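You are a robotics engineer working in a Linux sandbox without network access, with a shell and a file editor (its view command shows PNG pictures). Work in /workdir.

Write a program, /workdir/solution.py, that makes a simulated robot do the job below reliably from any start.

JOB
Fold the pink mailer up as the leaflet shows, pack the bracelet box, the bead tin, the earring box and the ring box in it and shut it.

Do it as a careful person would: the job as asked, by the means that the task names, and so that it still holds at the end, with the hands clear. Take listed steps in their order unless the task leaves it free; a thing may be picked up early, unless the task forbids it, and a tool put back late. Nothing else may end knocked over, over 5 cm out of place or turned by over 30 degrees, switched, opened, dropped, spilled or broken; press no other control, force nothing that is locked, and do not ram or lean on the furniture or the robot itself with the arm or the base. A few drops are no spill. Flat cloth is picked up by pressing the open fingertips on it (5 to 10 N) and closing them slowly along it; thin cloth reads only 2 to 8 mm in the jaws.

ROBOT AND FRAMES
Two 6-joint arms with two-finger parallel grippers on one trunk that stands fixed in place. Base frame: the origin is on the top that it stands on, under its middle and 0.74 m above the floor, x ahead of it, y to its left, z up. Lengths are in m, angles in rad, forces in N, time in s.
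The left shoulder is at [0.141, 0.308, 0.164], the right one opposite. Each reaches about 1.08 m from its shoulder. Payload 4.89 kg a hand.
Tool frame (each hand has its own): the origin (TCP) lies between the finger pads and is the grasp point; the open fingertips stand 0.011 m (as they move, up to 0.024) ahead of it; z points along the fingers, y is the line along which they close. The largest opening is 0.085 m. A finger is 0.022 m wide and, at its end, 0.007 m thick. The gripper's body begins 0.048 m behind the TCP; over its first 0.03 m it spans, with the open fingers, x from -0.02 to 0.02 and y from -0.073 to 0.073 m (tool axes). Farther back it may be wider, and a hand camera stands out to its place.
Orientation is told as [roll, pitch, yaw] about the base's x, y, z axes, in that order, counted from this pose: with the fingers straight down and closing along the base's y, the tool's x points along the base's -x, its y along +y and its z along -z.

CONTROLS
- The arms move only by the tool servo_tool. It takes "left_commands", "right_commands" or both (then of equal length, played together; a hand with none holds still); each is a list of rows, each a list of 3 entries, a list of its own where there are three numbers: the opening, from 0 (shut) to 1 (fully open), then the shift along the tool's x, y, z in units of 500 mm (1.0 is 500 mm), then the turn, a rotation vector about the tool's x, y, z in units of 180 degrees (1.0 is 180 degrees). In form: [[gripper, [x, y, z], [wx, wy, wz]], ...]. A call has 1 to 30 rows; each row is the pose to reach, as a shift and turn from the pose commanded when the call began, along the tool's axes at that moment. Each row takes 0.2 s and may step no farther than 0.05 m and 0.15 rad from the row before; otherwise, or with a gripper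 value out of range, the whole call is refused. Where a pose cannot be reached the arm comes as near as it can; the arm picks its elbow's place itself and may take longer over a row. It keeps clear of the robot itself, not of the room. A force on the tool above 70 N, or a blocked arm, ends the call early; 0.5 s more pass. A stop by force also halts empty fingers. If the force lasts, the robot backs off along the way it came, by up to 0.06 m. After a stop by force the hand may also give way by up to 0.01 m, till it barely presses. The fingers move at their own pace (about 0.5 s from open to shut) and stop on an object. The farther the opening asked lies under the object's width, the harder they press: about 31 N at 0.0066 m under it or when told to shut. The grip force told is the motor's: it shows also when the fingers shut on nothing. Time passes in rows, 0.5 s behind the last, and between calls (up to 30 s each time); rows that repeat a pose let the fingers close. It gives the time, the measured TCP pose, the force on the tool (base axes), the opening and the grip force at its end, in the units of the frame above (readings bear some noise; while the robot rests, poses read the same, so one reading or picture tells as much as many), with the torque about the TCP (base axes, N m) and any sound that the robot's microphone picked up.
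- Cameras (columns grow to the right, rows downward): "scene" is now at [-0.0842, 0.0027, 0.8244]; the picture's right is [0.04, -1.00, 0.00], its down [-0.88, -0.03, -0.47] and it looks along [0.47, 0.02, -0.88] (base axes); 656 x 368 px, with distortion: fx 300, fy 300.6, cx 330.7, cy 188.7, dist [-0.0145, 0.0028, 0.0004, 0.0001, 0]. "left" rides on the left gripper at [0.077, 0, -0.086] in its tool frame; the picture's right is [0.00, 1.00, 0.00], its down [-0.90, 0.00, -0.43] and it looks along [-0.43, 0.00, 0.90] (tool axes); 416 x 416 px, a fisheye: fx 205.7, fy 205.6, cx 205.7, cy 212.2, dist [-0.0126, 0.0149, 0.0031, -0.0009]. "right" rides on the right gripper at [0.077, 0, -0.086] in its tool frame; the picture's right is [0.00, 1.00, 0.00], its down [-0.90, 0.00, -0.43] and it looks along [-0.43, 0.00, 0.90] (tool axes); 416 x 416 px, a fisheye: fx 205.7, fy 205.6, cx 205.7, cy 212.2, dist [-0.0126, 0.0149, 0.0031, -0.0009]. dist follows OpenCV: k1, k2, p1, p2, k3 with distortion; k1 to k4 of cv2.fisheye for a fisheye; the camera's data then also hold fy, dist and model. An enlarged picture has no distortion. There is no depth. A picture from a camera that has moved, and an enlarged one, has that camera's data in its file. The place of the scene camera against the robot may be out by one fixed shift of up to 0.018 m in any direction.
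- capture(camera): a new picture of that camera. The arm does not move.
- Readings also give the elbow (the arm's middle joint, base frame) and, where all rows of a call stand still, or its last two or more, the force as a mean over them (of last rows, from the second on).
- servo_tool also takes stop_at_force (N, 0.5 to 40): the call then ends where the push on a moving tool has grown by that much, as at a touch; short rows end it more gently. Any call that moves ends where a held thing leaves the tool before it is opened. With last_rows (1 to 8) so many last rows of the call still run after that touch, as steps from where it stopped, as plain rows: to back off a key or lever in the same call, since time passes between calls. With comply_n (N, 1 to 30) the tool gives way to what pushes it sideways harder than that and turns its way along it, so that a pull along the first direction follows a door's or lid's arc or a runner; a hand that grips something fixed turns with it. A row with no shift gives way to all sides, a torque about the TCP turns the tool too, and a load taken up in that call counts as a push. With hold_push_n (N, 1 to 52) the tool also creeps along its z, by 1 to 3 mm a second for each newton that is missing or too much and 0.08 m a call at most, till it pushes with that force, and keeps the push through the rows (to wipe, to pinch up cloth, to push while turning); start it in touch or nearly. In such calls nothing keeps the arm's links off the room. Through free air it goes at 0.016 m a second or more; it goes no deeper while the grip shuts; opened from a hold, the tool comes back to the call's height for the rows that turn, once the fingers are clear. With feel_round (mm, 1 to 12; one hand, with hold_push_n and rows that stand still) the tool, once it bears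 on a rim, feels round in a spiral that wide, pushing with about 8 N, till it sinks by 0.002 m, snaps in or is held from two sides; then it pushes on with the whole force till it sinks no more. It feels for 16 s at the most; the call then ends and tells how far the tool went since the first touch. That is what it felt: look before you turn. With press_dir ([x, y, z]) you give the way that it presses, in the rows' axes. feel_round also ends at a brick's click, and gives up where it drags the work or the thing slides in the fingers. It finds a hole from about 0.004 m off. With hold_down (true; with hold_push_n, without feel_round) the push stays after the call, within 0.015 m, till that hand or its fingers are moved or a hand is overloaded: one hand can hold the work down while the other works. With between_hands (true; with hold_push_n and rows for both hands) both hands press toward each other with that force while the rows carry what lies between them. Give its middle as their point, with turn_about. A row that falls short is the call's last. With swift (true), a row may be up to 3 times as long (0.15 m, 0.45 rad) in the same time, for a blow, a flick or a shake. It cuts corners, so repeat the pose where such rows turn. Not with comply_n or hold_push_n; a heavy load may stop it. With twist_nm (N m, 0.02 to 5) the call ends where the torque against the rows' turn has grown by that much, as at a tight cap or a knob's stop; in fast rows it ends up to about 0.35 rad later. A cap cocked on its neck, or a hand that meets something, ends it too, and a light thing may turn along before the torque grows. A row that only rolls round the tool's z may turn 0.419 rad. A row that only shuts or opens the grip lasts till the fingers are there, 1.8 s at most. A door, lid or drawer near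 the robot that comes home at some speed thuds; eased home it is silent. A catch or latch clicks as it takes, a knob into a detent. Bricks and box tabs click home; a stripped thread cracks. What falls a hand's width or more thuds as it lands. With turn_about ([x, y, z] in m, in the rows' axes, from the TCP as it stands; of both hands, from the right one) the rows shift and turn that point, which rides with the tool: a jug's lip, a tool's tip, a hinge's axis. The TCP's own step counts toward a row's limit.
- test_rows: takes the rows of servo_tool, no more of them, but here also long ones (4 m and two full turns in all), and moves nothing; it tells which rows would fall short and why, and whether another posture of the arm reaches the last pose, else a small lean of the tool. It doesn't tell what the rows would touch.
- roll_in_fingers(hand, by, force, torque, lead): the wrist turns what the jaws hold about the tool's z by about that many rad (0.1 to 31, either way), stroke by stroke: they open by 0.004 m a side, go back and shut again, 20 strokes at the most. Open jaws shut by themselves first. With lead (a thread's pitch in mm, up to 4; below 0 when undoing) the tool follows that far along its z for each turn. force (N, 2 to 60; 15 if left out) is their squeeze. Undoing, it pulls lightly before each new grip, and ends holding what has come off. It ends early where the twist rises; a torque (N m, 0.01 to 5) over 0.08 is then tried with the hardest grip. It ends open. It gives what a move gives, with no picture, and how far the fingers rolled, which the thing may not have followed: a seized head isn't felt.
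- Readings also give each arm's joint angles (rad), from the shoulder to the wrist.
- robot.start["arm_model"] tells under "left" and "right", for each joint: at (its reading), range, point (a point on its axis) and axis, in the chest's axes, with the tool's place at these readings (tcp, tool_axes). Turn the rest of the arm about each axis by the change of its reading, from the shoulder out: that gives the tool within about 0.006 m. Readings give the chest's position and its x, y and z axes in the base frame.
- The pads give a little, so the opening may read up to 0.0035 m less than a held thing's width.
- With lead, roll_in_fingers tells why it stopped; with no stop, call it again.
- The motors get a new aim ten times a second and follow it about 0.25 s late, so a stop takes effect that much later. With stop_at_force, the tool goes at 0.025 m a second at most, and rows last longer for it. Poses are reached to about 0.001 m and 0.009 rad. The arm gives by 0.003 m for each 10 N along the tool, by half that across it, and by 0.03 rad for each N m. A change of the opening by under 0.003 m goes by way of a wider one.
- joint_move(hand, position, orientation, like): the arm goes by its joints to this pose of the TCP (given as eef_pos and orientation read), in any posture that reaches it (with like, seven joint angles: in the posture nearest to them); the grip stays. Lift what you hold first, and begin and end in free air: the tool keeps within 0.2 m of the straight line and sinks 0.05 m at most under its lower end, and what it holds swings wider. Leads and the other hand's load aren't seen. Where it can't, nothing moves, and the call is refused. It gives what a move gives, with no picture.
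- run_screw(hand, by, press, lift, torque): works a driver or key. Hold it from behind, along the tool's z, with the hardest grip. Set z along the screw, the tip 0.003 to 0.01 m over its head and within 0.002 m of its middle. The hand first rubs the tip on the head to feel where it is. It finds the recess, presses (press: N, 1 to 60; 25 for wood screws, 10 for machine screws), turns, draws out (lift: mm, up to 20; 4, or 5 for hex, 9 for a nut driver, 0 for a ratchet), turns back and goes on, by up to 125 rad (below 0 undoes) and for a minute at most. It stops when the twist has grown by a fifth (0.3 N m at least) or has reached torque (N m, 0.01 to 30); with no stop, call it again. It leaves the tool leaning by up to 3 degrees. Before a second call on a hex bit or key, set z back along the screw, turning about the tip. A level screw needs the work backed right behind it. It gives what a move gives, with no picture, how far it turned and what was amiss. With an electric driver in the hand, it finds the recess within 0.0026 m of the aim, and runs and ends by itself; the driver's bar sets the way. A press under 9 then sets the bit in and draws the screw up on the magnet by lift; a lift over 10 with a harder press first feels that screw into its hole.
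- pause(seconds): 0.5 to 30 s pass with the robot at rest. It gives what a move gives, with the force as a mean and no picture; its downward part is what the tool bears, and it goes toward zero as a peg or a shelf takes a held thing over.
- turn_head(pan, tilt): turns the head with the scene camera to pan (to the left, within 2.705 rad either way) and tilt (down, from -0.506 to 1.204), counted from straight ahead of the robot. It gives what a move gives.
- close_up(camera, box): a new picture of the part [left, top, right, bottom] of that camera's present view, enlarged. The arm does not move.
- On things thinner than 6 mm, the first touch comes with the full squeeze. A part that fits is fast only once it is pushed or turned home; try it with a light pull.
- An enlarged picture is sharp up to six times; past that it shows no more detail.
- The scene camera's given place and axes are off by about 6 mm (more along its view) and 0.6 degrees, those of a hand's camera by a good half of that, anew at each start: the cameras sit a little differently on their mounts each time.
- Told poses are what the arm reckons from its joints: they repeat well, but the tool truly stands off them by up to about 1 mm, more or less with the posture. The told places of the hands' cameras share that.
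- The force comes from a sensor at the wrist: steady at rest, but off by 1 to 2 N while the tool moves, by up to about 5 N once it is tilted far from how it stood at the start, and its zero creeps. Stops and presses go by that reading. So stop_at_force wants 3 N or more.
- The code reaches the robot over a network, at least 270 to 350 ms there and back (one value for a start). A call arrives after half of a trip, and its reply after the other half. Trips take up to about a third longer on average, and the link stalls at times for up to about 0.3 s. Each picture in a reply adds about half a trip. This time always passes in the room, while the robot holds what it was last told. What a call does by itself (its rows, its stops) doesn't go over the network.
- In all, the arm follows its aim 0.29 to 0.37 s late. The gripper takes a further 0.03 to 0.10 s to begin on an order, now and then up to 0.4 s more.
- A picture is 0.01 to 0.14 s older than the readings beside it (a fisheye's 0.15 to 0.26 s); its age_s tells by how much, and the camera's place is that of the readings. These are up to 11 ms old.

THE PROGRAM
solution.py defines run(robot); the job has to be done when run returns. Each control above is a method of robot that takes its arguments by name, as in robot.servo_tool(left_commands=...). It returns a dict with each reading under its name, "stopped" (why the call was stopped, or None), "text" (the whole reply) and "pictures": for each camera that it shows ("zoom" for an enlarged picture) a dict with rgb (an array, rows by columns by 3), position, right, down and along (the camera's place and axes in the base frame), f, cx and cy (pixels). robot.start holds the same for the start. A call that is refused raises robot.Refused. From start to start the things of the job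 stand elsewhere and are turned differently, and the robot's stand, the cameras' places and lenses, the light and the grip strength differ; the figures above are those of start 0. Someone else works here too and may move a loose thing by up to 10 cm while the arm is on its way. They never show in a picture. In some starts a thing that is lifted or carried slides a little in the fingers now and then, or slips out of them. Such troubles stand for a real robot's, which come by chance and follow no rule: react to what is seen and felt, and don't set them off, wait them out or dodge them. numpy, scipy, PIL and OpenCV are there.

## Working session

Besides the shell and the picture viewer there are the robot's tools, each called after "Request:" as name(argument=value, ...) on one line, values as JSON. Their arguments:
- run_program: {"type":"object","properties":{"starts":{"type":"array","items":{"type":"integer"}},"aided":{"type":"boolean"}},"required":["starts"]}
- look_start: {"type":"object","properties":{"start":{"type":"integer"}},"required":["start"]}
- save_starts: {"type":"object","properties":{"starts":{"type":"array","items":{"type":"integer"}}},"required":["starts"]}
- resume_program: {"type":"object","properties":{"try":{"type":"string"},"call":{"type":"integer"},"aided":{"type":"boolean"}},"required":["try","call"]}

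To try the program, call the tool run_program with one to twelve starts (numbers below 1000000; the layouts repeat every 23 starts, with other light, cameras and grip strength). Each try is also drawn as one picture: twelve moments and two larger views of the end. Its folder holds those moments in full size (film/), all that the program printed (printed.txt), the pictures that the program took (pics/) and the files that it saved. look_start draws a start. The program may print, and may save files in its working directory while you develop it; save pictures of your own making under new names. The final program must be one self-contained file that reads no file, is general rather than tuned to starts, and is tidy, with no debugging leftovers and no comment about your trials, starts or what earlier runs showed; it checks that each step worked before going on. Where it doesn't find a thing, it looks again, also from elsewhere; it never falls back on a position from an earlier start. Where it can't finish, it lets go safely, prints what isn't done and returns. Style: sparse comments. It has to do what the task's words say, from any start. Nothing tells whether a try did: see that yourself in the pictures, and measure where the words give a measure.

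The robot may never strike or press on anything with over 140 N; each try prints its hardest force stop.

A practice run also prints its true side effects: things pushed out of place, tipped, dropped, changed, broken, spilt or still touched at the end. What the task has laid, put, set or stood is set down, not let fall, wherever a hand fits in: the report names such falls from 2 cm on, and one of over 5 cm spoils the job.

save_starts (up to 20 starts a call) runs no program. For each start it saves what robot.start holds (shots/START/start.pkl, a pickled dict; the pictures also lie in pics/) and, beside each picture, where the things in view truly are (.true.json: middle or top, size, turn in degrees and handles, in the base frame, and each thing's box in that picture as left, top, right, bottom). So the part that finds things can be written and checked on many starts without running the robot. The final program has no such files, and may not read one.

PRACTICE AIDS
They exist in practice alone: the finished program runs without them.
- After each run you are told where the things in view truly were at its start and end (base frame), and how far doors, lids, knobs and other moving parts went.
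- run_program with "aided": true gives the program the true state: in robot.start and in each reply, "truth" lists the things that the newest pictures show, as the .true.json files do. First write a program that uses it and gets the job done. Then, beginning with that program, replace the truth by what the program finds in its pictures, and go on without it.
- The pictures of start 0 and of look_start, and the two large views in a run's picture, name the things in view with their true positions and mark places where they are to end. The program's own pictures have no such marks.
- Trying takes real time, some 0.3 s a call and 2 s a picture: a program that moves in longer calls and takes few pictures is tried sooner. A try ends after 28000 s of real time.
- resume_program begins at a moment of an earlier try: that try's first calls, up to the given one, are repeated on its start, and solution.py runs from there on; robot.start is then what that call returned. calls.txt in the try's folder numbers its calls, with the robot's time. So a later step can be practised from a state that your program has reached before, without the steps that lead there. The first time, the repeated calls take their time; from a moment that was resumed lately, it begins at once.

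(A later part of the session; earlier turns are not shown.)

```bash
cd /workdir; cat src/d_steps.py
```

```text
# What the hands do, in the mailer's frame. A flap's strokes are written with x pointing outward.

class Stroke:
    """Poses that are played in rows of the given length. The kind tells what is done besides.
    During: the part of the task's shapes that the card goes through meanwhile."""

    def __init__(self, step, poses, kind=None, during=(0, None)):
        self.step, self.poses, self.kind, self.during = step, poses, kind, during


class Way:
    """The strokes of one hand."""

    def __init__(self, *strokes):
        self.strokes = strokes
        self.poses = [p for stroke in strokes for p in stroke.poses]

    def mapped(self, change):
        return Way(*[Stroke(s.step, [change(p) for p in s.poses], s.kind, s.during) for s in self.strokes])

    def placed(self, place):
        return self.mapped(lambda p: p.placed(place))

    def mirrored(self, sx=1, sy=1):
        return self.mapped(lambda p: p.mirrored(sx, sy))


def face(x, z, lean, camera, opening=51, roll=0, yaw=0):
    """Fingers with their narrow sides toward the card, placed by the lower edge of those sides."""
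    R = ry(lean) @ rz(yaw) @ rx(roll)
    return Pose(np.array([x, 0, z]) + 11 * R[:, 0], R @ tool(camera), opening)


def against(point, normal, R, opening=0):
    """Fingers that touch a plane at this point, with the edge or corner that gets there first."""
    side = np.clip(8 * np.asarray(normal) @ R[:, :2], -1, 1)
    return Pose(point + R[:, :2] @ (side * (11, 7 + opening / 2)), R, opening)


def behind(crease, radius, angle, lean, camera, opening=51, aside=0, sway=0):
    """Fingers on the outside of a flap that stands at this angle."""
    return against((crease + radius * cos(angle), aside, radius * sin(angle)), (sin(angle), 0, -cos(angle)),
                   rx(-sway) @ tool(camera, lean, 0), opening)


def touching(x, y, z, R, opening=0):
    """Fingers with their lowest corner at the height z."""
    return Pose((x, y, z + np.abs(R[2, :2]) @ (11, 7 + opening / 2)), R, opening)


def catch(crease, length, camera, slack, raised):
    """One finger lifts the flap's edge by friction, the other gets under it, and both follow it up.
    A flap that is raised already is met from outside."""
    x = crease + length

    def walk(dx, roll, yaw):
        return face(x + dx + 30 * sin(abs(yaw)), 30 * sin(roll), 0, camera, 51, roll, yaw)

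    rise = []
    for height, lean in ((10, 3), (16, 9), (24, 15), (34, 21), (46, 25), (0.5 * length + 12, 25), (0.7 * length + 4, 25)):
        angle = np.degrees(np.arcsin(min(height, 0.7 * length + 4) / length))
        radius = length - 1.2 - slack * (angle / 45) ** 1.3
        rise.append(face(crease + radius * cos(angle) + 1.57 - 6 * sin(lean), radius * sin(angle) - 6 * cos(lean),
                         lean, camera, yaw=-3))
    lift = 2 * [walk(-1.2, 0, 3)] + [walk(-1.3, 3, 3)] + 2 * [walk(-1.5, 6, 3)] + [walk(-1.4, 6, 0)] + 2 * [walk(-1.5, 6, -3)]
    if raised:
        first = [Stroke(30, [rise[2].shifted(20).back(60), rise[2].shifted(20)], None, (0, 1)), Stroke(10, rise[2:5], None, (0, 2))]
    else:
        first = [Stroke(40, [walk(-14, 0, 3).at(60), walk(-14, 0, 3).at(5)], None, (0, 1)), Stroke(10, lift + rise[:5], 'edge', (0, 2))]
    return first + [Stroke(14, rise[5:], None, (1, 4))]


FRONT_OVER, BACK_OVER = 148, 149


def front_way(x, camera, raised):
    swing = [behind(56, 48, a, 25, camera) for a in (62, 90, 118, 134, FRONT_OVER)]
    return Way(*catch(56, 61.7, camera, 0, raised), Stroke(10, swing, 'set'),
               Stroke(25, [face(50, 56, 25, camera), face(72, 100, 25, camera)])).placed((x, 0, -90))


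def back_way(x, camera, lean, raised):
    """Lifts the lid by its edge, slides down behind it and presses the wall over. The other hand bends the lid back."""
    def at(*poses):
        return [behind(56, r, a, lean, camera, aside=np.clip(x, -25, 25) - x) for r, a in poses]

    swing = [behind(56, r, a, 25, camera) for r, a in ((214, 58), (212, 72), (212, 86), (208, 102))]
    return Way(*catch(56, 228.6, camera, 6, raised), Stroke(20, swing[:2], None, (3, 6)), Stroke(25, swing[2:], None, (5, 7)),
               Stroke(20, at((150, 102), (48, 104)), None, (6, 7)), Stroke(10, at((48, 120)), None, (6, 8)),
               Stroke(4, at((48, 126), (46, BACK_OVER)), 'set', (7, 9)),
               Stroke(20, at((50, 100), (85, 38), (140, 26)), None, (9, 10))).placed((np.clip(x, -25, 25), 0, 90))


def ear_way(camera, first, last, end):
    """For the right back ear. The hand leans one way at first, to pass the wing, and another at last."""
    a, b = (Pose((0, 0, 0), tool(camera, *lean)) for lean in (first, last))

    def tip(x, y, u=0):
        return a.toward(b, u).shifted(x, y, 15)

    return Way(Stroke(30, [tip(160, 88).back(60), tip(160, 88), tip(126, 86)]),
               Stroke(12, [tip(119, 55), tip(104, 25, 0.4), tip(78, 17, 0.8), tip(54, end, 1)], 'set'),
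               Stroke(20, [tip(70, 26, 1).back(25), tip(70, 26, 1).back(90)]))


def outer_way(camera, raised):
    return Way(*catch(85.8, 129.9, camera, 14, raised), Stroke(14, [behind(85.8, 108, a, 25, camera) for a in (60, 76, 92)]),
               Stroke(25, [behind(85.8, r, a, 25, camera) for r, a in ((110, 72), (150, 66))]))


def jaw(x, z, opening, lean, camera):
    """Jaws across the side wall, placed by the inner finger's tip."""
    return Pose(np.array([x, 0, z]) + opening / 2 * ry(lean) @ X, tool(camera, lean, 0), opening)


def inner_way(camera):
    """The jaws close from an inward lean, so that the inner pad lifts the tabs along the floor to their slots."""
    shut = Pose((83.3, 0, 24), tool(camera))
    closing = [jaw(*a, camera) for a in ((52, 32, 44, -12), (56.5, 22, 38, -12), (66, 22, 26, -8.5), (73.5, 22, 16, -4), (78.5, 22, 9, -1))]
    return Way(Stroke(25, [jaw(x, z, 50, 25, camera) for x, z in ((238, 105), (212, 62), (165, 58))]),
               Stroke(15, [jaw(x, z, 50, 25, camera) for x, z in ((120, 80), (95, 92))]),
               Stroke(10, [jaw(72, 92, 50, 25, camera), jaw(50, 72, 42, 25, camera)]),
               Stroke(8, [jaw(52, 50, 36, 15, camera)]), Stroke(4, closing + 3 * [shut]), Stroke(3, [shut.at(9)]),
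               Stroke(20, 2 * [shut.opened(22).at(20)], 'locked'), Stroke(30, [shut.opened(22).at(100)]))


HINGE = np.array([0, 56, 62.9])
LID, HELD_LID = 109.6, -10


def on_lid(lid, along, tuck=0, beyond=0):
    """A point on the middle line of the lid or its tuck. The lid is upright at 0 and shut at 90."""
    return HINGE + along * rx(lid) @ Z + beyond * rx(lid + tuck) @ Z


def wing_way(camera, lean):
    """One finger sweeps the wing round to the front, then the jaws squeeze it against the lid."""
    def at(x, front, rear):
        tip = HINGE + (x, -(front + rear) / 2, 70)
        return Pose(tip, tool(camera, lean, 0), front - rear).turned(rx(HELD_LID), HINGE)

    return Way(Stroke(30, [at(122, -30, -40).back(70), at(122, -30, -40), at(122, -18, -30)]),
               Stroke(10, [at(118, 10, -20), at(106, 30, -20), at(88, 38, -20), at(70, 38, -20), at(60, 32, -16)]),
               Stroke(8, [at(60, 15, -8)] + 3 * [at(60, 4, -3)]),
               Stroke(25, [at(64, 30, -14), at(100, 45, -14).back(20), at(100, 45, -14).back(80)]))


def tuck_way(lid, camera, x, aside):
    """Takes the tuck loosely between the jaws and bends it forward while the lid goes back."""
    def at(lid, tuck, opening, beyond=13):
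        return Pose(on_lid(lid, LID, tuck, beyond) + x * X, rx(lid + tuck) @ tool(camera, aside, 0), opening)

    return Way(Stroke(25, [at(lid, 0, 60, 85), at(lid, 0, 60)]), Stroke(12, [at(lid, 0, 5)]),
               Stroke(10, [at(lid + u * (-55 - lid), 95 * u, 5) for u in np.linspace(0, 1, 6)[1:]]),
               Stroke(20, [at(-45, 70, 30), at(-40, 62, 40, 90)]))


def lid_way(lid, camera):
    """The front finger swings the lid forward and runs on over the tuck. The jaws then steer the corner home."""
    def push(lid, lean, off=0):
        return against(on_lid(lid, 95) + (0.85 + off) * rx(lid) @ Y, rx(lid) @ Y, rx(lean) @ tool(camera), 40)

    def astride(lid, tuck, lean, grip=38, opening=None):
        front, normal, across = on_lid(lid, LID, tuck, grip) + 0.85 * rx(lid + tuck) @ Y, rx(lid) @ Y, rx(lean) @ Y
        opening = opening or ((HINGE - front) @ normal + 0.85) / (across @ normal)
        return Pose(front + opening / 2 * across, rx(lean) @ tool(camera), opening)

    def heel(lid, along, lean, opening):
        return Pose(on_lid(lid, along) + 0.85 * rx(lid) @ Y - opening / 2 * rx(lean) @ Y, rx(lean) @ tool(camera), opening)

    swing = [push(a, np.interp(a, (-20, 0, 20, 44), (-25, -20, -12, 0))) for a in (lid + 10, 0, 20) if lid < a < 44] + [push(44, 0)]
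    first = push(lid, np.interp(lid, (-20, 44), (-30, 0)), 35)
    return Way(Stroke(30, [first.back(70), first]), Stroke(12, swing),
               Stroke(8, [astride(42, 50, 0, 0, 40), astride(40, 62, 0, 38, 45)]),
               Stroke(5, [astride(40, 85, 3, 38, 56), astride(41, 116, 8, 38, 43), astride(54, 116, 18, 38, 43),
                          astride(68, 112, 24, 35, 43)]),
               Stroke(6, [heel(73, 80, 12, 43), heel(82, 80, 0, 43), heel(92, 80, 0, 43)], 'set'),
               Stroke(25, [heel(90, 80, 0, 43).shifted(z=75)]))


class Thing:
    """Something to pack: its width between the jaws, length and height, and its spot in the box.
    at: its x, y, yaw and the height of its foot, while it is known to lie outside."""

    def __init__(self, name, size, spot, tilt, symmetry):
        self.name, self.size, self.spot, self.tilt, self.symmetry = name, size, np.array(spot), tilt, symmetry
        self.grip, self.round = size[2] - (10 if tilt else 14), symmetry < 90
        circle = [(cos(a), sin(a)) for a in range(0, 360, 18)]
        self.outline = np.array(circle if self.round else rectangle(-1, 1, -1, 1)) * size[:2] / 2
        self.at, self.packed = None, False

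    def points(self):
        return to_base(level(filled(self.outline, 10), self.at[3] + self.size[2] - 3), self.at)

    def picks(self, pitch):
        x, y, yaw, z = self.at
        return [Pose((x, y, z + self.grip), rz(yaw + turn) @ rx(pitch) @ tool(-90), self.size[0] + 18)
                for turn in range(0, 360, self.symmetry)]

    def put(self, pitch):
        """The lower things go in tilted, which keeps the finger's heel over the side wall."""
        tip = self.spot + self.size[0] / 2 * sin(abs(self.tilt)) * Z + self.grip * ry(self.tilt) @ Z
        return Pose(tip, ry(self.tilt) @ rx(pitch) @ tool(-90), self.size[0] - 7)


def goods():
    return [Thing('bracelet box', (47, 77, 20), (-38, 0, 1.7), 10, 180), Thing('bead tin', (56, 56, 22), (33, 0, 1.7), -10, 30),
            Thing('earring box', (52, 52, 22), (-33, 0, 21.7), 0, 90), Thing('ring box', (42, 42, 21), (33, 0, 23.7), 0, 90)]


def shove_way(camera, lean, by):
    """Pushes the flat mailer to its left, at the back ear, which is in line with its weight."""
    def tip(x, z):
        return touching(x, 63, z, tool(camera, lean, 90))

    return Way(Stroke(40, [tip(115, 5).back(70), tip(115, 5)]),
               Stroke(8, [tip(152, 0), tip(142 - by, 0)], 'table'), Stroke(30, [tip(146 - by, 1), tip(146 - by, 5).back(70)]))


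class Press:
    """The other hand holds the base down."""
    push = 22

    def __init__(self, x, y, camera, lean, toward, side=1):
        self.pose = touching(x, y, 0, tool(camera, lean, toward)).mirrored(side)
        self.poses = [self.pose, self.pose.back(95)]


class Brace:
    """The other hand stands on a back ear and draws the back wall upright by it."""

    def __init__(self, camera, lean, toward, side):
        self.R, self.side = tool(camera, lean, toward), side
        self.poses = [self.at(92, -4), self.at(72, 0).back(55)]

    def at(self, wall, above):
        y, z = 56 + 58.6 * cos(wall) - 20 * sin(wall), 0.9 + 58.6 * sin(wall) + 20 * cos(wall)
        return touching(83.5, y, z + above, self.R).mirrored(self.side)


class Rest:
    """The other hand stands with both fingertips on a side wall."""
    push = 16

    def __init__(self, lean, side):
        R = tool(0, lean, 0)
        self.pose = Pose((86.7, -8, 63.7) + 7.5 * ry(lean) @ X, R, 50).mirrored(side)
        self.poses = [self.pose, self.pose.back(60)]


class Clamp:
    """The other hand has the lid and its tuck between the fingers, near a corner."""

    def __init__(self, lid, camera, side):
        self.upright = Pose(HINGE + (52, 0, 99), tool(camera, 20, 0)).mirrored(side)
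        self.open = self.at(lid).opened(64).back(6)
        self.poses = [self.at(HELD_LID), self.open.back(75)]

    def at(self, lid):
        return self.upright.turned(rx(lid), HINGE)


class Pinch:
    """A hand has the front wall between its fingers."""

    def __init__(self, x, camera, lean):
        self.x, self.R = x, tool(camera, lean, 0)
        self.poses = [self.at(90), self.at(78).opened(34).back(70)]

    def at(self, wall):
        return Pose((self.x, -56 - 28 * cos(wall), 0.9 + 28 * sin(wall)), rx(90 - wall) @ self.R)


GRIPS = [Pinch(x, camera, lean) for camera in (0, 180) for x, lean in ((0, 0), (30, 7), (-30, -7), (45, 22), (-45, -22))]


class Task:
    """A piece of work: the ways to do it, the other hand's holds, the shapes that the card takes and is left in.
    It is done when the first crease of the shape after has that share of its angle."""

    def __init__(self, name, ways, holds, shapes, after, share=0.65):
        self.name, self.ways, self.holds, self.shapes, self.after = name, ways, holds, shapes, after
        self.crease = next(iter(after))
        self.least = share * after[self.crease]

    def done(self, shape):
        return shape.get(self.crease, 0) >= self.least


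class Packing:
    def __init__(self, thing):
        self.name, self.thing, self.after = thing.name, thing, {}

    def done(self, shape):
        return self.thing.packed


def locked(shape, side):
    return shape.get(('inner', side), 0) == 90


def wall_tasks(shape):
    behind_front = [Press(0, 34, *a) for a in ((90, 22, 90), (90, 6, 90), (30, 25, 60), (150, 25, 120), (-90, 26, 90))]
    before_back = [Press(x, y, -90, lean, toward) for x in (0, 35, -35)
                   for y, lean, toward in ((-11, 20, -90), (-8, 24, -60), (-8, 24, -120), (-14, 17, -45), (-14, 17, -135))]
    fronts = [front_way(x, camera, shape.get('front', 0) > 30).mirrored(s) for x in (0, 44, -44) for camera in (0, 180) for s in (1, -1)]
    backs = [back_way(x, camera, lean, shape.get('back', 0) > 14).mirrored(s)
             for x in (0, 25, -25, 45, -45) for camera, lean in ((0, 34), (180, 44)) for s in (1, -1)]
    lids = [{'back': a} for a in (12, 28, 45, 62, 82, 104)] + [{'back': a, 'lid': 100 - a} for a in (126, 150)]
    return [Task('front wall', fronts, behind_front, [{'front': a} for a in (12, 28, 45, 90, 140)], {'front': 88}),
            Task('back wall', backs, before_back, lids + [{'back': 88, 'lid': -32}], {'back': 80, 'lid': -32})]


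def side_tasks(shape, s):
    side = 'right ' if s > 0 else 'left '
    aside = [Pinch(-45 * s, camera, -22 * s) for camera in (0, 180)] + [Pinch(-30 * s, camera, 0) for camera in (0, 180)]
    aside += [Press(-25, -3, 180, 15, 180, s), Press(-15, 0, -135, 20, -150, s)]
    backs = [ear_way(*a, 28).mirrored(s) for a in ((-45, (38, 0), (25, -50)), (-90, (48, 0), (18, -40)))]
    fronts = [ear_way(camera, (lean, 0), (lean, 0), 23).mirrored(s, -1) for lean in (18, 32) for camera in (90, -90)]
    outers = [outer_way(camera, shape.get(('outer', s), 0) > 18).mirrored(s) for camera in (0, 180)]
    steady = aside[:4] + [Rest(22, -s)] if locked(shape, -s) else [Brace(0, 12, -45, -s), Brace(-40, 18, -45, -s)]
    rolled = {(part, s): 90 for part in ('inner', 'top', 'outer', 'front ear', 'back ear')}
    return [Task(side + 'back ear', backs, aside, [{('back ear', s): -20}], {('back ear', s): 87}, 0.55),
            Task(side + 'front ear', fronts, aside, [{('front ear', s): -20}], {('front ear', s): 87}, 0.55),
            Task(side + 'outer wall', outers, aside, [{('outer', s): a} for a in (15, 40, 65, 90)], {('outer', s): 46}, 0.6),
            Task(side + 'inner wall', [inner_way(-90).mirrored(s)], steady, [{('outer', s): 90}], {**rolled, 'front': 90, 'back': 90}, 0.99)]


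def lid_angle(shape):
    """How far the lid leans forward, seen from where its hinge is in the finished box."""
    end = outlines({**shape, 'back': max(shape.get('back', 0), 86)})['lid'][2] - HINGE
    return atan2(-end[1], end[2])


def closing_tasks(lid, things):
    pinches = [Pinch(45 * s, camera, 22 * s) for s in (1, -1) for camera in (0, 180)]
    rests = [Rest(22, s) for s in (1, -1)]
    wings = [Task(side + ' wing', [wing_way(camera, 40).mirrored(s) for camera in (0, 180)], [Clamp(lid, camera, -s) for camera in (0, 180)],
                  [{'back': 90, 'lid': HELD_LID, ('wing', s): a} for a in (0, 90)], {('wing', s): 90, 'lid': -23})
             for side, s in (('right', 1), ('left', -1))]
    tucks = [tuck_way(lid, camera, x, 0.6 * x) for x in (0, 25, -25) for camera in (0, 180)]
    tuck = Task('tuck', tucks, rests + pinches, [{'lid': -50, 'tuck': 90}], {'tuck': 45, 'lid': -30}, 0.55)
    shut = Task('lid', [lid_way(lid, camera) for camera in (0, 180)], rests, [{'lid': 0}, {'lid': 45}], {'lid': 90, 'tuck': 90}, 0.92)
    return wings + [tuck] + [Packing(thing) for thing in things] + [shut]


def open_steps(shape, things):
    """What is still to do, in the leaflet's order. The order within a step is free."""
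    (front, back), right, left = wall_tasks(shape), side_tasks(shape, 1), side_tasks(shape, -1)
    closing = closing_tasks(lid_angle(shape), things)
    steps = [[front], [back], right[:2] + left[:2], [left[2], right[2]], [left[3], right[3]], closing[:2]]
    steps = [[task for task in step if not task.done(shape)] for step in steps + [[task] for task in closing[2:]]]
    return [step for step in steps if step]
```

```bash
cd /workdir; cat src/e_plan.py
```

```text
# Where the mailer has to lie for a piece of work, and how it gets there.

FIXED_BALLS = np.vstack([POST_BALLS[:18], *PEDESTAL.values()])
FIXED_RADII = np.concatenate([POST_RADII[:18], PEDESTAL_RADII, PEDESTAL_RADII])
PARKS = {hand: [Pose((radius, 0, 360), tool(160)).placed((*ARM_BASE[:2], turn)).mirrored(1, s) for turn, radius in (
    (0, 330), (0, 480), (25, 500), (-35, 330), (-25, 480), (-70, 280), (-110, 280), (-138, 300), (-138, 400))]
    for hand, s in zip(HANDS, (-1, 1))}
REGRIP, LIFTED = 400, 115


def spread(points, places):
    return (rz(places[:, 2])[:, None] @ points[..., None])[..., 0] + (places * (1, 1, 0))[:, None]


def rim(shapes):
    points = np.vstack([dense(outline, 30) for shape in shapes for outline in outlines(shape).values()])
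    outward = np.argsort(-np.hypot(points[:, 0], points[:, 1]))
    return points[outward[np.unique(np.round(points[outward] / 22 + (0, 0, 0.35)), axis=0, return_index=True)[1]]]


def thinned(poses):
    kept = poses[:1]
    for pose in poses[1:-1]:
        if max(np.linalg.norm(pose.tip - kept[-1].tip), np.abs(pose.R - kept[-1].R).max() * 350) > 30:
            kept.append(pose)
    return kept + poses[1:][-1:]


class Planner:
    def __init__(self, clutter, table, things):
        """clutter: points on what stands on the table. table: its sides, as rows of (nx, ny, offset) with n inward."""
        self.clutter, self.table, self.things = clutter, table, things
        self.update()

    def update(self):
        self.points = np.vstack([self.clutter] + [thing.points() for thing in self.things if thing.at is not None])
        self.cloud = Cloud(self.points)

    def inside_table(self, points):
        return (points[..., :2] @ self.table[:, :2].T - self.table[:, 2]).min((-1, -2))

    def card_room(self, shapes, places, sliding=False):
        points = rim(shapes)
        points = points[sliding | (points[:, 2] > 8) | (np.abs(points[:, :2]).max(1) < 60)]
        room = self.inside_table(spread(np.array(rectangle(-70, 70, -56, 56)) @ np.eye(3)[:2], places))
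        raised = points[:, 2] > 8
        for part in np.array_split(np.arange(len(places)), len(places) // 400 + 1):
            part = part[room[part] > -20]
            P = spread(points, places[part])
            room[part] = np.minimum(room[part], self.cloud.room(P, 8))
            if raised.any():
                room[part] = np.minimum(room[part], gaps(P[:, raised], np.zeros(raised.sum()), FIXED_BALLS, FIXED_RADII))
        return room

    def arm_room(self, hand, poses, places, card):
        """For each place, the arm's least room at these poses, its joint angles and its balls."""
        R = rz(places[:, 2])[:, None] @ np.array([p.R for p in poses])
        q = inverse(hand, spread(np.array([p.tcp for p in poses]), places).reshape(-1, 3), R.reshape(-1, 3, 3))
        B = balls(hand, q, np.tile([p.opening for p in poses], len(places)))
        room = np.fmin(own_room(hand, q, B), self.cloud.room(B[:, OUTBOARD:], RADII[OUTBOARD:]) - 3)
        q, B = q.reshape(len(places), -1, 6), B.reshape(len(places), len(poses), -1, 3)
        room = room.reshape(len(places), -1).min(1)
        ok = room > -20
        local = (B[ok, :, :LINKS] - (places[ok] * (1, 1, 0))[:, None, None]) @ rz(places[ok, 2])[:, None]
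        room[ok] = np.minimum(room[ok], card.room(local, RADII[:LINKS]).min(1) - 6)
        return room, q, B

    def rate_packing(self, thing, shape, places):
        """For each place, the best room for fetching and putting, and the (hand, pick, pitch) that gives it."""
        card = Cloud(rim([shape]))
        others = Cloud(np.vstack([t.points() for t in self.things if t is not thing and t.at is not None]
                                   + [self.clutter[self.clutter[:, 2] > thing.at[3] + thing.grip - 2]]))
        limit = np.minimum(self.card_room([shape], places), 25)
        best, choice = np.full(len(places), -20.), [None] * len(places)
        for hand, pitch in ((hand, pitch) for pitch in (8, 0, 20, 32) for hand in HANDS):
            put = thing.put(pitch)
            room = np.minimum(limit, self.arm_room(hand, [put, put.at(LIFTED)], places, card)[0])
            for pick in thing.picks(pitch):
                q = joints(hand, [pick, pick.at(LIFTED)])
                B = balls(hand, q, pick.opening)
                fetch = min(own_room(hand, q, B).min(), others.room(B[0, OUTBOARD:], RADII[OUTBOARD:]) + 12)
                i = np.flatnonzero(np.minimum(room, fetch) > best + 2)
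                local = (B - (places[i] * (1, 1, 0))[:, None, None]) @ rz(places[i, 2])[:, None]
                both = np.minimum(np.minimum(room[i], fetch), card.room(local).min(1) - 8)
                for k in np.flatnonzero(both > best[i] + 2):
                    best[i[k]], choice[i[k]] = both[k], (hand, pick, pitch)
        return best, choice

    def rate(self, task, shape, places, hands=HANDS):
        """For each place, the best room for the task and the (hand, way, hold) that gives it."""
        if isinstance(task, Packing):
            return self.rate_packing(task.thing, shape, places)
        shapes = [shape] + [{**shape, **s} for s in task.shapes]
        card = functools.cache(lambda *during: Cloud(rim(shapes[slice(*during)])))
        limit = np.minimum(self.card_room(shapes, places), 25)
        best, choice = np.full(len(places), -20.), [None] * len(places)
        for hand in hands:
            todo = np.flatnonzero(limit > best)
            if not len(todo):
                break
            holding = [self.arm_room(OTHER[hand], hold.poses, places[todo], card(0, None)) for hold in task.holds]
            cap = np.minimum(limit[todo], np.max([h[0] for h in holding], 0))
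            for way in task.ways:
                room, B = cap.copy(), []
                if way.strokes[1].kind == 'edge':
                    room = np.minimum(room, self.inside_table(spread(way.poses[0].tip[None], places[todo])) + 30)
                i = np.flatnonzero(room > best[todo] + 2)
                roll = np.zeros((len(i), 0))
                for stroke in sorted(way.strokes, key=lambda s: len(s.poses)):
                    if len(i):
                        found = self.arm_room(hand, thinned(stroke.poses), places[todo[i]], card(*stroke.during))
                        room[i] = np.minimum(room[i], found[0])
                        roll = np.column_stack([roll, found[1][..., 5]])
                        keep = (room[i] > best[todo[i]] + 2) & (np.ptp(roll, axis=1) < 200)
                        i, roll, B = i[keep], roll[keep], [b[keep] for b in B + [found[2]]]
                for hold, (held, _, H) in zip(task.holds, holding) if len(i) else ():
                    both = np.minimum(room[i], held[i])
                    for part in B:
                        k = np.flatnonzero(both > best[todo[i]] + 2)
                        both[k] = np.minimum(both[k], room_between(part[k], H[i[k], :1]).min(1))
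                    for k in np.flatnonzero(both > best[todo[i]] + 2):
                        best[todo[i[k]]], choice[todo[i[k]]] = both[k], (hand, way, hold)
        return best, choice

    def carries(self, shape, place):
        """Places that the mailer can be slid to: the places, their costs, and a function that gives the legs of the way."""
        size = np.array([29, 29, 45])
        index = grid(*map(np.arange, size))
        places = place + (index - size // 2) * (20, 20, 10)
        home = len(places) // 2
        room = np.full(len(places), -999.)
        near = (np.hypot(*(places - place)[:, :2].T) < 285) & (np.hypot(places[:, 0], places[:, 1]) > 100) & (places[:, 0] > -20)
        room[near] = self.card_room([shape], places[near], True)
        room[home] = max(room[home], -20)
        free = np.flatnonzero(room >= min(3, room[home] - 1))
        places, room, start, n = places[free], room[free], np.searchsorted(free, home), len(free)
        a, b = cKDTree(index[free]).query_pairs(1.01, np.inf, output_type='ndarray').T
        length = np.linalg.norm((places[a] - places[b]) * (1, 1, 2), axis=1)
        holders, card, edges = [(hand, grip) for hand in HANDS for grip in GRIPS], Cloud(rim([shape])), []
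        for k, (hand, grip) in enumerate(holders, 1):
            pose = grip.at(shape['front']).opened(34)
            arm, q, _ = self.arm_room(hand, [pose], places, card)
            tight = np.minimum(arm, np.maximum(room, 0) + 3)
            ok = (np.minimum(arm[a], arm[b]) >= 1) & (np.abs(q[a, 0, 5] - q[b, 0, 5]) < 90)
            weight = length * (1 + 2 * np.clip(1 - np.minimum(tight[a], tight[b]) / 20, 0, 1))
            edges.append((weight[ok], a[ok] + k * n, b[ok] + k * n))
            ends = np.flatnonzero(arm >= 1)
            ends = ends[self.arm_room(hand, [pose.back(70)], places[ends], card)[0] >= 1]
            edges.append((np.full(len(ends), REGRIP / 2), ends, ends + k * n))
        weight, a, b = map(np.concatenate, zip(*edges))
        cost, before = sparse.csgraph.dijkstra(sparse.coo_matrix((weight, (a, b)), 2 * [n * (len(holders) + 1)]), False, start, True)

        def legs(i):
            nodes = [i]
            while nodes[0] != start:
                nodes.insert(0, before[nodes[0]])
            return [(*holders[k - 1], places[np.array(list(run)) % n]) for k, run in itertools.groupby(nodes, lambda j: j // n) if k]

        cost[start] = np.inf
        return places, cost[:n], legs

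    def new_place(self, steps, shape, place):
        """The legs of a carry to a near place that suits the first task and as many of the next ones as it can."""
        first = steps[0][0]
        places, cost, legs = self.carries(shape, place)
        order = np.argsort(cost)[:np.isfinite(cost).sum()]
        good, room = order[:0], np.full(len(places), 25.)
        for part in np.array_split(order, len(order) // 400 + 1):
            room[part] = self.rate(first, shape, places[part])[0]
            good = np.append(good, part[room[part] > -4])
            if (room[good] > 8).sum() > 150 or (room[good] > 6).any() and cost[part[-1]] > cost[order[0]] + 600:
                break
        if not len(good):
            raise Failed('found no place for the ' + first.name)
        count, left, later = np.zeros(len(places)), good, dict(shape)
        for step in steps:
            suits = np.array([self.rate(task, later, places[left])[0] > 5 for task in step])
            count[left] += suits.sum(0)
            left = left[suits.all(0)]
            if not len(left):
                break
            for task in step:
                later.update(task.after)
        best = good[np.argmax(25 * np.minimum(room[good], 14) + 90 * count[good] - 0.5 * cost[good])]
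        *way, (hand, grip, path) = legs(best)
        if room[best] < 12:
            near = places[best] + grid((0, -7, 7), (0, -7, 7), (0, -3.5, 3.5))
            holding = self.arm_room(hand, [grip.at(shape['front']).opened(34)], near, Cloud(rim([shape])))[0]
            sliding = np.minimum(holding, self.card_room([shape], near, True))
            path[-1] = near[np.argmax(np.where(sliding >= min(1, sliding[0]), self.rate(first, shape, near)[0], -99))]
        return way + [(hand, grip, path)]

    def shove(self, task, shape, place):
        """The hand and the way that push the flat mailer to where the task has most room, or None."""
        steps = np.array([s * by for by in range(12, 80, 8) for s in (1, -1)])
        places = np.array([(*to_base((-by, 0, 0), place)[:2], place[2]) for by in steps])
        lying = self.card_room([{}], np.vstack([places, place]), True)
        room = np.minimum(self.rate(task, shape, places)[0], np.where(lying[:-1] > min(0, lying[-1] - 3), 25, -20))
        card = Cloud(rim([{}]))
        for i in np.argsort(0.02 * np.abs(steps) - np.minimum(room, 12))[:(room > 0).sum()]:
            ways = [shove_way(camera, lean, abs(steps[i])).mirrored(np.sign(steps[i])) for camera in (90, -90) for lean in (20, 35)]
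            rooms = {(hand, way): self.arm_room(hand, way.poses, place[None], card)[0][0] for hand in HANDS for way in ways}
            if max(rooms.values()) > 0:
                return *max(rooms, key=rooms.get), places[i]
        return None
```

```bash
cd /workdir; cat src/f_vision.py
```

```text
# Seeing. Shapes are found by their colour, then their outlines are fitted to that colour's edges.

HUES = {'bracelet box': (98, 45, 0.13), 'bead tin': (46, 22, 0.36), 'earring box': (214, 35, 0.4), 'ring box': (356, 30, 0.5)}


def balanced(rgb):
    """The picture, with its colour cast taken out by way of the green mat."""
    rgb = cv2.GaussianBlur(np.float32(rgb), (0, 0), 0.8) + 1
    red, _, blue = np.moveaxis(rgb / rgb[..., 1:2], -1, 0)
    mat = (red > 0.75) & (red < 0.94) & (blue > 0.84) & (blue < 1.1) & (rgb[..., 1] > 60) & (rgb[..., 1] < 235)
    if mat.mean() < 0.02:
        return rgb
    gain = np.float32([0.88 / np.median(red[mat]), 1, 0.95 / np.median(blue[mat])])
    return rgb * (1 + (gain - 1) * np.clip((256 - rgb) / 30, 0, 1))


class View:
    """A picture and its camera. A mount corrects the camera's told place: a shift and a turn in its own axes."""

    def __init__(self, camera, picture, mounts, robot, radii, clutter):
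        self.camera, self.picture, self.mounts = camera, picture, mounts
        self.origin = 1000 * np.array(picture['position'])
        self.axes = np.array([picture[axis] for axis in ('right', 'down', 'along')])
        self.rgb = balanced(picture['rgb'])
        self.hue, self.saturation, self.value = cv2.split(cv2.cvtColor(self.rgb, cv2.COLOR_RGB2HSV))
        self.size = np.array(self.hue.shape[::-1])
        self.hidden = self.discs(robot, radii) | (cv2.erode(self.value, np.ones((5, 5))) < 14)
        self.cluttered = self.discs(clutter, np.full(len(clutter), 11))
        self.mat = self.tinted(150, 50, 0.05) & (self.saturation < 0.33)
        self.wood = self.tinted(32, 20, 0.22)
        self.colour = functools.cache(self.colour)
        self.edges = functools.cache(self.edges)

    def project(self, points, mount=None):
        mount = self.mounts[self.camera] if mount is None else mount
        seen = ((points - self.origin) @ self.axes.T - mount[:3]) @ cv2.Rodrigues(np.radians(mount[3:]))[0]
        off, k = np.hypot(seen[..., 0], seen[..., 1]) + 1e-9, self.picture.get('dist', (0, 0))
        if self.picture.get('model') == 'fisheye':
            t = np.arctan2(off, seen[..., 2])
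            t *= np.polyval([*k[::-1], 1], np.minimum(t * t, 2))
        else:
            t = off / np.maximum(seen[..., 2], 0.1 * off)
            t *= np.polyval([k[1], k[0], 1], np.minimum(t * t, 2))
        focal = self.picture['f'], self.picture.get('fy', self.picture['f'])
        return seen[..., :2] * (t / off)[..., None] * focal + (self.picture['cx'], self.picture['cy'])

    def pixels_per_mm(self, points):
        return self.picture['f'] / np.linalg.norm(points - self.origin, axis=-1)

    def at(self, image, pixels):
        """The image's values at these pixels, and zero outside it."""
        u, v = np.moveaxis(np.clip(pixels + 1.5, 0, self.size + 1).astype(int), -1, 0)
        return np.pad(image, 1)[v, u]

    def discs(self, points, radii):
        mask = np.zeros(self.hue.shape, np.uint8)
        share = radii / np.linalg.norm(points - self.origin, axis=1)
        along = (points - self.origin) @ self.axes[2] * share / radii
        if self.picture.get('model') != 'fisheye':
            share = share / np.maximum(along, 0.6) ** 1.5
        ahead = (along > 0.1) & (share < 0.7)
        for centre, size in zip(self.project(points[ahead]), 1.15 * self.picture['f'] * share[ahead]):
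            cv2.circle(mask, centre.astype(int), int(size) + 2, 1, -1)
        return mask > 0

    def cover(self, outlines):
        mask = np.zeros(self.hue.shape, np.uint8)
        for outline in outlines:
            cv2.fillPoly(mask, [np.int32(16 * outline)], 1, shift=4)
        return mask > 0

    def tinted(self, hue, width, saturation):
        return (np.abs(wrap(self.hue - hue)) < width) & (self.saturation > saturation)

    def colour(self, name):
        """A score that is high on the thing, the pixels that are surely on it and those that are surely not."""
        red, green, blue = np.moveaxis(self.rgb, -1, 0)
        if name == 'mailer':
            score = (red + blue - 2 * green) / (green + 60)
            plain = (score < 0.03) & (green < 245) & ~self.hidden
            return np.minimum(score, 0.3), (score > 0.09) & self.tinted(345, 25, 0.07), self.mat | (self.wood | plain) & ~self.cluttered
        if name == 'clutter':
            return (red - green) / (green + 60) + self.value / 600, ~self.mat & ~self.hidden, self.mat
        hue, width, least = HUES[name]
        score = self.saturation * np.clip(1.5 - 1.5 * np.abs(wrap(self.hue - hue)) / width, 0, 1) / least
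        return 0.2 * np.minimum(score, 2), score > 1, (score < 0.8) & ~(self.hidden & (self.value < 90))

    def edges(self, name):
        """Points on the colour's rim and their outward normals."""
        score, inside, outside = self.colour(name)
        slope = [np.int16(cv2.Sobel(1000 * score, cv2.CV_32F, *order)) for order in ((1, 0), (0, 1))]
        v, u = np.nonzero(cv2.Canny(*slope, 100, 160, L2gradient=True))
        points, normals = np.column_stack([u, v]), -np.column_stack([s[v, u] for s in slope]).astype(float)
        normals /= np.linalg.norm(normals, axis=1, keepdims=True)
        keep = self.at(inside, points - 2.5 * normals) & self.at(outside, points + 2.5 * normals)
        return points[keep], normals[keep]

    def silhouette(self, outlines):
        """Which points of the projected outlines lie on their common rim, and the outward normals there."""
        mask, points = self.cover(outlines), np.vstack(outlines)
        normals = np.vstack([np.roll(o, -1, 0) - np.roll(o, 1, 0) for o in outlines])[:, ::-1] * (1, -1)
        normals /= np.linalg.norm(normals, axis=1, keepdims=True) + 1e-9
        side = self.at(mask, points - 2 * normals) * 1. - self.at(mask, points + 2 * normals)
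        rim = np.flatnonzero(side * self.at(np.ones_like(mask), points + 3 * side[:, None] * normals))
        return rim, normals[rim] * side[rim, None]


class Fit:
    """Moves a model, which gives outlines for its parameters, until its rim lies on the colour's edges.
    doubt: how far each parameter may be out. met: for each view, the length of the edges that the model explains.
    missed: that of the others, and a length for what it covers that is not of its colour."""

    def __init__(self, views, name, model, start, doubt, reach, mount=lambda x, view: None):
        start, doubt = np.array(start, float), np.array(doubt, float)
        self.x, self.doubt, free = start.copy(), doubt.copy(), np.flatnonzero(doubt)
        cuts = np.cumsum([len(outline) for outline in model(start)])[:-1]
        for scale in [*np.geomspace(reach, 1.5, 9), 1.5, 1.5]:
            trials = self.x + np.vstack([0 * start, 0.1 * np.eye(len(start))[free]])
            points = [np.vstack(model(x)) for x in trials]
            firmness = np.diag(doubt[free] ** -2)
            pull = firmness @ (start - self.x)[free]
            self.met, self.missed = np.zeros((2, len(views)))
            for i, view in enumerate(views):
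                pixels = np.array([view.project(p, mount(x, view)) for p, x in zip(points, trials)])
                outlines, zoom = np.split(pixels[0], cuts), view.pixels_per_mm(points[0])
                (rim, normals), (edges, edge_normals) = view.silhouette(outlines), view.edges(name)
                if scale == 1.5:
                    inner = cv2.erode(np.uint8(view.cover(outlines)), np.ones((7, 7))) > 0
                    self.missed[i] += (inner & view.colour(name)[2]).sum() / zoom.mean() ** 2 / 10
                if not len(rim) or not len(edges):
                    self.missed[i] += len(edges) / zoom.mean()
                    continue
                lever = (4 + 1.5 * scale) * zoom.mean()
                tree = cKDTree(np.column_stack([pixels[0, rim], lever * normals]))
                apart, k = tree.query(np.column_stack([edges, lever * edge_normals]))
                zoom, normals, pixels = zoom[rim[k]], normals[k], pixels[:, rim[k]]
                miss = ((edges - pixels[0]) * normals).sum(1) / zoom
                slope = ((pixels[1:] - pixels[0]) * normals).sum(-1) / zoom / 0.1
                blur = np.hypot(scale, 1 / zoom)
                gap = np.hypot(miss, np.maximum(apart / zoom - 4, 0)) / blur
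                weight = 1 / (1 + gap ** 2) ** 2 / (30 * zoom) / (0.5 * blur) ** 2
                firmness = firmness + slope * weight @ slope.T
                pull = pull + slope * weight @ miss
                self.met[i] += np.sum((gap < 2) / zoom)
                self.missed[i] += np.sum((gap >= 2) / zoom)
            self.x[free] += np.linalg.solve(firmness + np.eye(len(free)) / (4 * scale) ** 2, pull)
        self.doubt[free] = np.sqrt(np.diag(np.linalg.inv(firmness)))
        self.merit = np.sum(self.met - self.missed)
        self.agrees = self.met.sum() > 150 and np.all(self.missed < 0.6 * self.met + 120)


def likely_places(parts, places, count):
    """Some unlike places where points best lie on their images, with the mean there. parts: (view, image, points)."""
    total = np.zeros(len(places))
    for k in range(8):
        for view, image, points in parts:
            total += view.at(image, view.project(spread(points[k::8], places))).mean(1) / 8 / len(parts)
        keep = np.argsort(-total)[:max(len(total) // 3, 400)]
        places, total = places[keep], total[keep]
    found = []
    for place, mean in zip(places, total):
        if len(found) < count and all(np.hypot(*(place - p)[:2]) > 45 or abs(wrap(place[2] - p[2])) > 25 for p, _ in found):
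            found.append((place, mean))
    return found


def places_in(low, high, step, yaws):
    return grid(np.arange(low[0], high[0], step), np.arange(low[1], high[1], step), yaws)


def prism(outline, height):
    foot, top = level(outline, 0), level(outline, height)
    return [dense(face) for face in [foot, top] + [(foot[i - 1], foot[i], top[i], top[i - 1]) for i in range(len(foot))]]


def rigid(outlines):
    """A model with the parameters x, y, yaw and z."""
    return lambda x: [to_base(outline, x) + x[3] * Z for outline in outlines]


CREASES = list(PANELS)[1:]
PANEL_RIMS = {name: dense(panel[1]) for name, panel in PANELS.items()}


def mailer_model(x):
    """The parameters are the place and the angles of the creases."""
    frames = panel_frames(dict(zip(CREASES, x[3:])))
    return [to_base(points @ frames[name][0][:, :2].T + frames[name][1], x) for name, points in PANEL_RIMS.items()]


def side_of(name):
    """The side whose lock holds this crease, or 0."""
    return 0 if isinstance(name, str) or name[0] == 'wing' else name[1]


def looseness(shape, worked=()):
    """How far each crease may stand from its angle in the shape."""
    def loose(name):
        if locked(shape, side_of(name)):
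            return 0
        if name in ('front', 'back') and (locked(shape, 1) or locked(shape, -1)):
            return 1.5 if locked(shape, 1) and locked(shape, -1) else 4
        if name in worked:
            return 20
        return 7 if shape.get(name, 0) or PANELS[name][0] != 'base' and loose(PANELS[name][0]) else 0

    return [loose(name) for name in CREASES]


def fit_mailer(views, place, shape, reach, worked=()):
    fit = Fit(views, 'mailer', mailer_model, [*place, *[shape.get(name, 0) for name in CREASES]],
              [20, 20, 8, *looseness(shape, worked)], reach)
    fit.place, fit.shape = fit.x[:3], {name: angle for name, angle in zip(CREASES, fit.x[3:]) if abs(angle) > 3}
    return fit


def search_mailer(view, shape, places):
    _, inside, outside = view.colour('mailer')
    found = likely_places([(view, 0.5 + 0.5 * inside - 2. * outside, surface(shape)[::3])], places, 12)
    return max((fit_mailer([view], place, shape, 15) for place, _ in found), key=lambda fit: fit.merit)


def inside(points, sides):
    return (points[..., :2] @ sides[:, :2].T - sides[:, 2]).min(-1)


FLOOR = level(grid(np.arange(-500, 800, 10), np.arange(-850, 850, 10)), 0).reshape(130, 170, 3)


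def patches(view, mask, least):
    """The points of the table's plane that lie in patches of the mask at least that many cells across."""
    return cv2.morphologyEx(np.uint8(view.at(mask, view.project(FLOOR))), cv2.MORPH_OPEN, np.ones((least, least))) > 0


def find_table(view):
    """The sides of the table, as rows of (nx, ny, offset) with n inward."""
    _, labels, stats, _ = cv2.connectedComponentsWithStats(np.uint8(patches(view, view.mat, 3)))
    if stats[1:, -1].sum() < 1000:
        raise Failed('the table is not in view')
    large = 1 + np.flatnonzero(stats[1:, -1] > 0.1 * stats[1:, -1].max())
    sides = ConvexHull(FLOOR[np.isin(labels, large)][:, :2]).equations
    return sides * (-1, -1, 1) - (0, 0, 14)


def find_on_mat(view, outlines, marks, table, earlier):
    """The place of something that stands out from the mat. marks: pairs of an image and the points that belong on it."""
    places = places_in(FLOOR[0, 0], FLOOR[-1, -1], 20, np.arange(0, 360, 10))
    found = likely_places([(view, *mark) for mark in marks], places[inside(places, table) > 30], 8)
    starts = [place for place, _ in found] + ([] if earlier is None else [earlier])
    fits = [Fit([view], 'clutter', rigid(outlines), [*place, 0], [30, 30, 10, 0], 20) for place in starts]
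    best = max(fits, key=lambda fit: fit.merit)
    return best.x[:3] if best.met.sum() > 200 else earlier


TRAY_OUTLINE = rectangle(-65, 65, -160, 160)
TRAY = prism(TRAY_OUTLINE, 12)
TRAY_POINTS = np.vstack([level(filled(TRAY_OUTLINE, 10), z) for z in (0, 10)])
BOARD = grid(np.linspace(-150, 150, 31), np.linspace(0, 1, 31)) @ [[1, 0, 0], [0, 152, 265]] - (0, 97, 0)
LEAFLET = [dense(BOARD[[0, 30, -1, -31]]), dense(level(rectangle(-150, 150, -97, 96), 0))]


def find_tray(view, table, earlier):
    marks = [(view.wood * 1. - view.mat, dense(level(TRAY_OUTLINE, 0) * (0.94, 0.97, 0) + 10 * Z, 12)),
             (view.mat * 1. - view.wood, dense(level(rectangle(-90, 90, -185, 185), 0), 12)),
             (0.5 - view.mat - view.wood - 0.5 * view.hidden, level(filled(rectangle(-45, 45, -140, 140), 20), 6))]
    return find_on_mat(view, TRAY, marks, table, earlier)


def find_leaflet(view, table, mailer, earlier):
    free = ~view.hidden & ~view.cover([view.project(outline) for outline in mailer])
    drawings = cv2.dilate(np.uint8(view.colour('mailer')[1] & free), np.ones((9, 9))) > 0
    paper = free & ~view.mat & ~view.wood & (view.value > 110)
    marks = [(0.5 * paper + drawings * paper - 2. * view.mat, BOARD[BOARD[:, 2] < 200][::5]),
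             (view.mat * 1. - paper, np.vstack([line((-150, -115, 0), (150, -115, 0), 10), BOARD[:12] - 25 * X, BOARD[-31:-19] + 25 * X]))]
    return find_on_mat(view, LEAFLET, marks, table, earlier)


def find_heaps(view, table):
    """Points on strongly coloured things that are larger than those to pack."""
    points = FLOOR[patches(view, (view.saturation > 0.42) & ~view.tinted(10, 45, 0) & ~view.hidden, 7)]
    points = points[inside(points, table) > 0]
    return np.vstack([points + z * Z for z in (30, 100)])


def find_thing(view, thing, places, tray):
    """Where the thing lies in the view, or None."""
    colour = view.colour(thing.name)[1] * 1.
    top = dense(0.86 * thing.outline, 4) if thing.round else filled(0.85 * thing.outline, 8)
    marks = [(view, colour, level(top, thing.size[2] + 3)), (view, -colour, level(dense(thing.outline * 1.6, 7), thing.size[2] / 2))]
    yaws = [0] if thing.round else np.arange(0, thing.symmetry, 15)
    (place, mean), = likely_places(marks, np.vstack([level(places, yaw) for yaw in yaws]), 1)
    if mean < 0.2:
        return None
    z = 6 if np.all(np.abs(to_local([*place[:2], 0], tray)[:2]) < (65, 160)) else 0
    return Fit([view], thing.name, rigid(prism(thing.outline, thing.size[2])), [*place, z], [8, 8, 0 if thing.round else 15, 1], 6).x
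```

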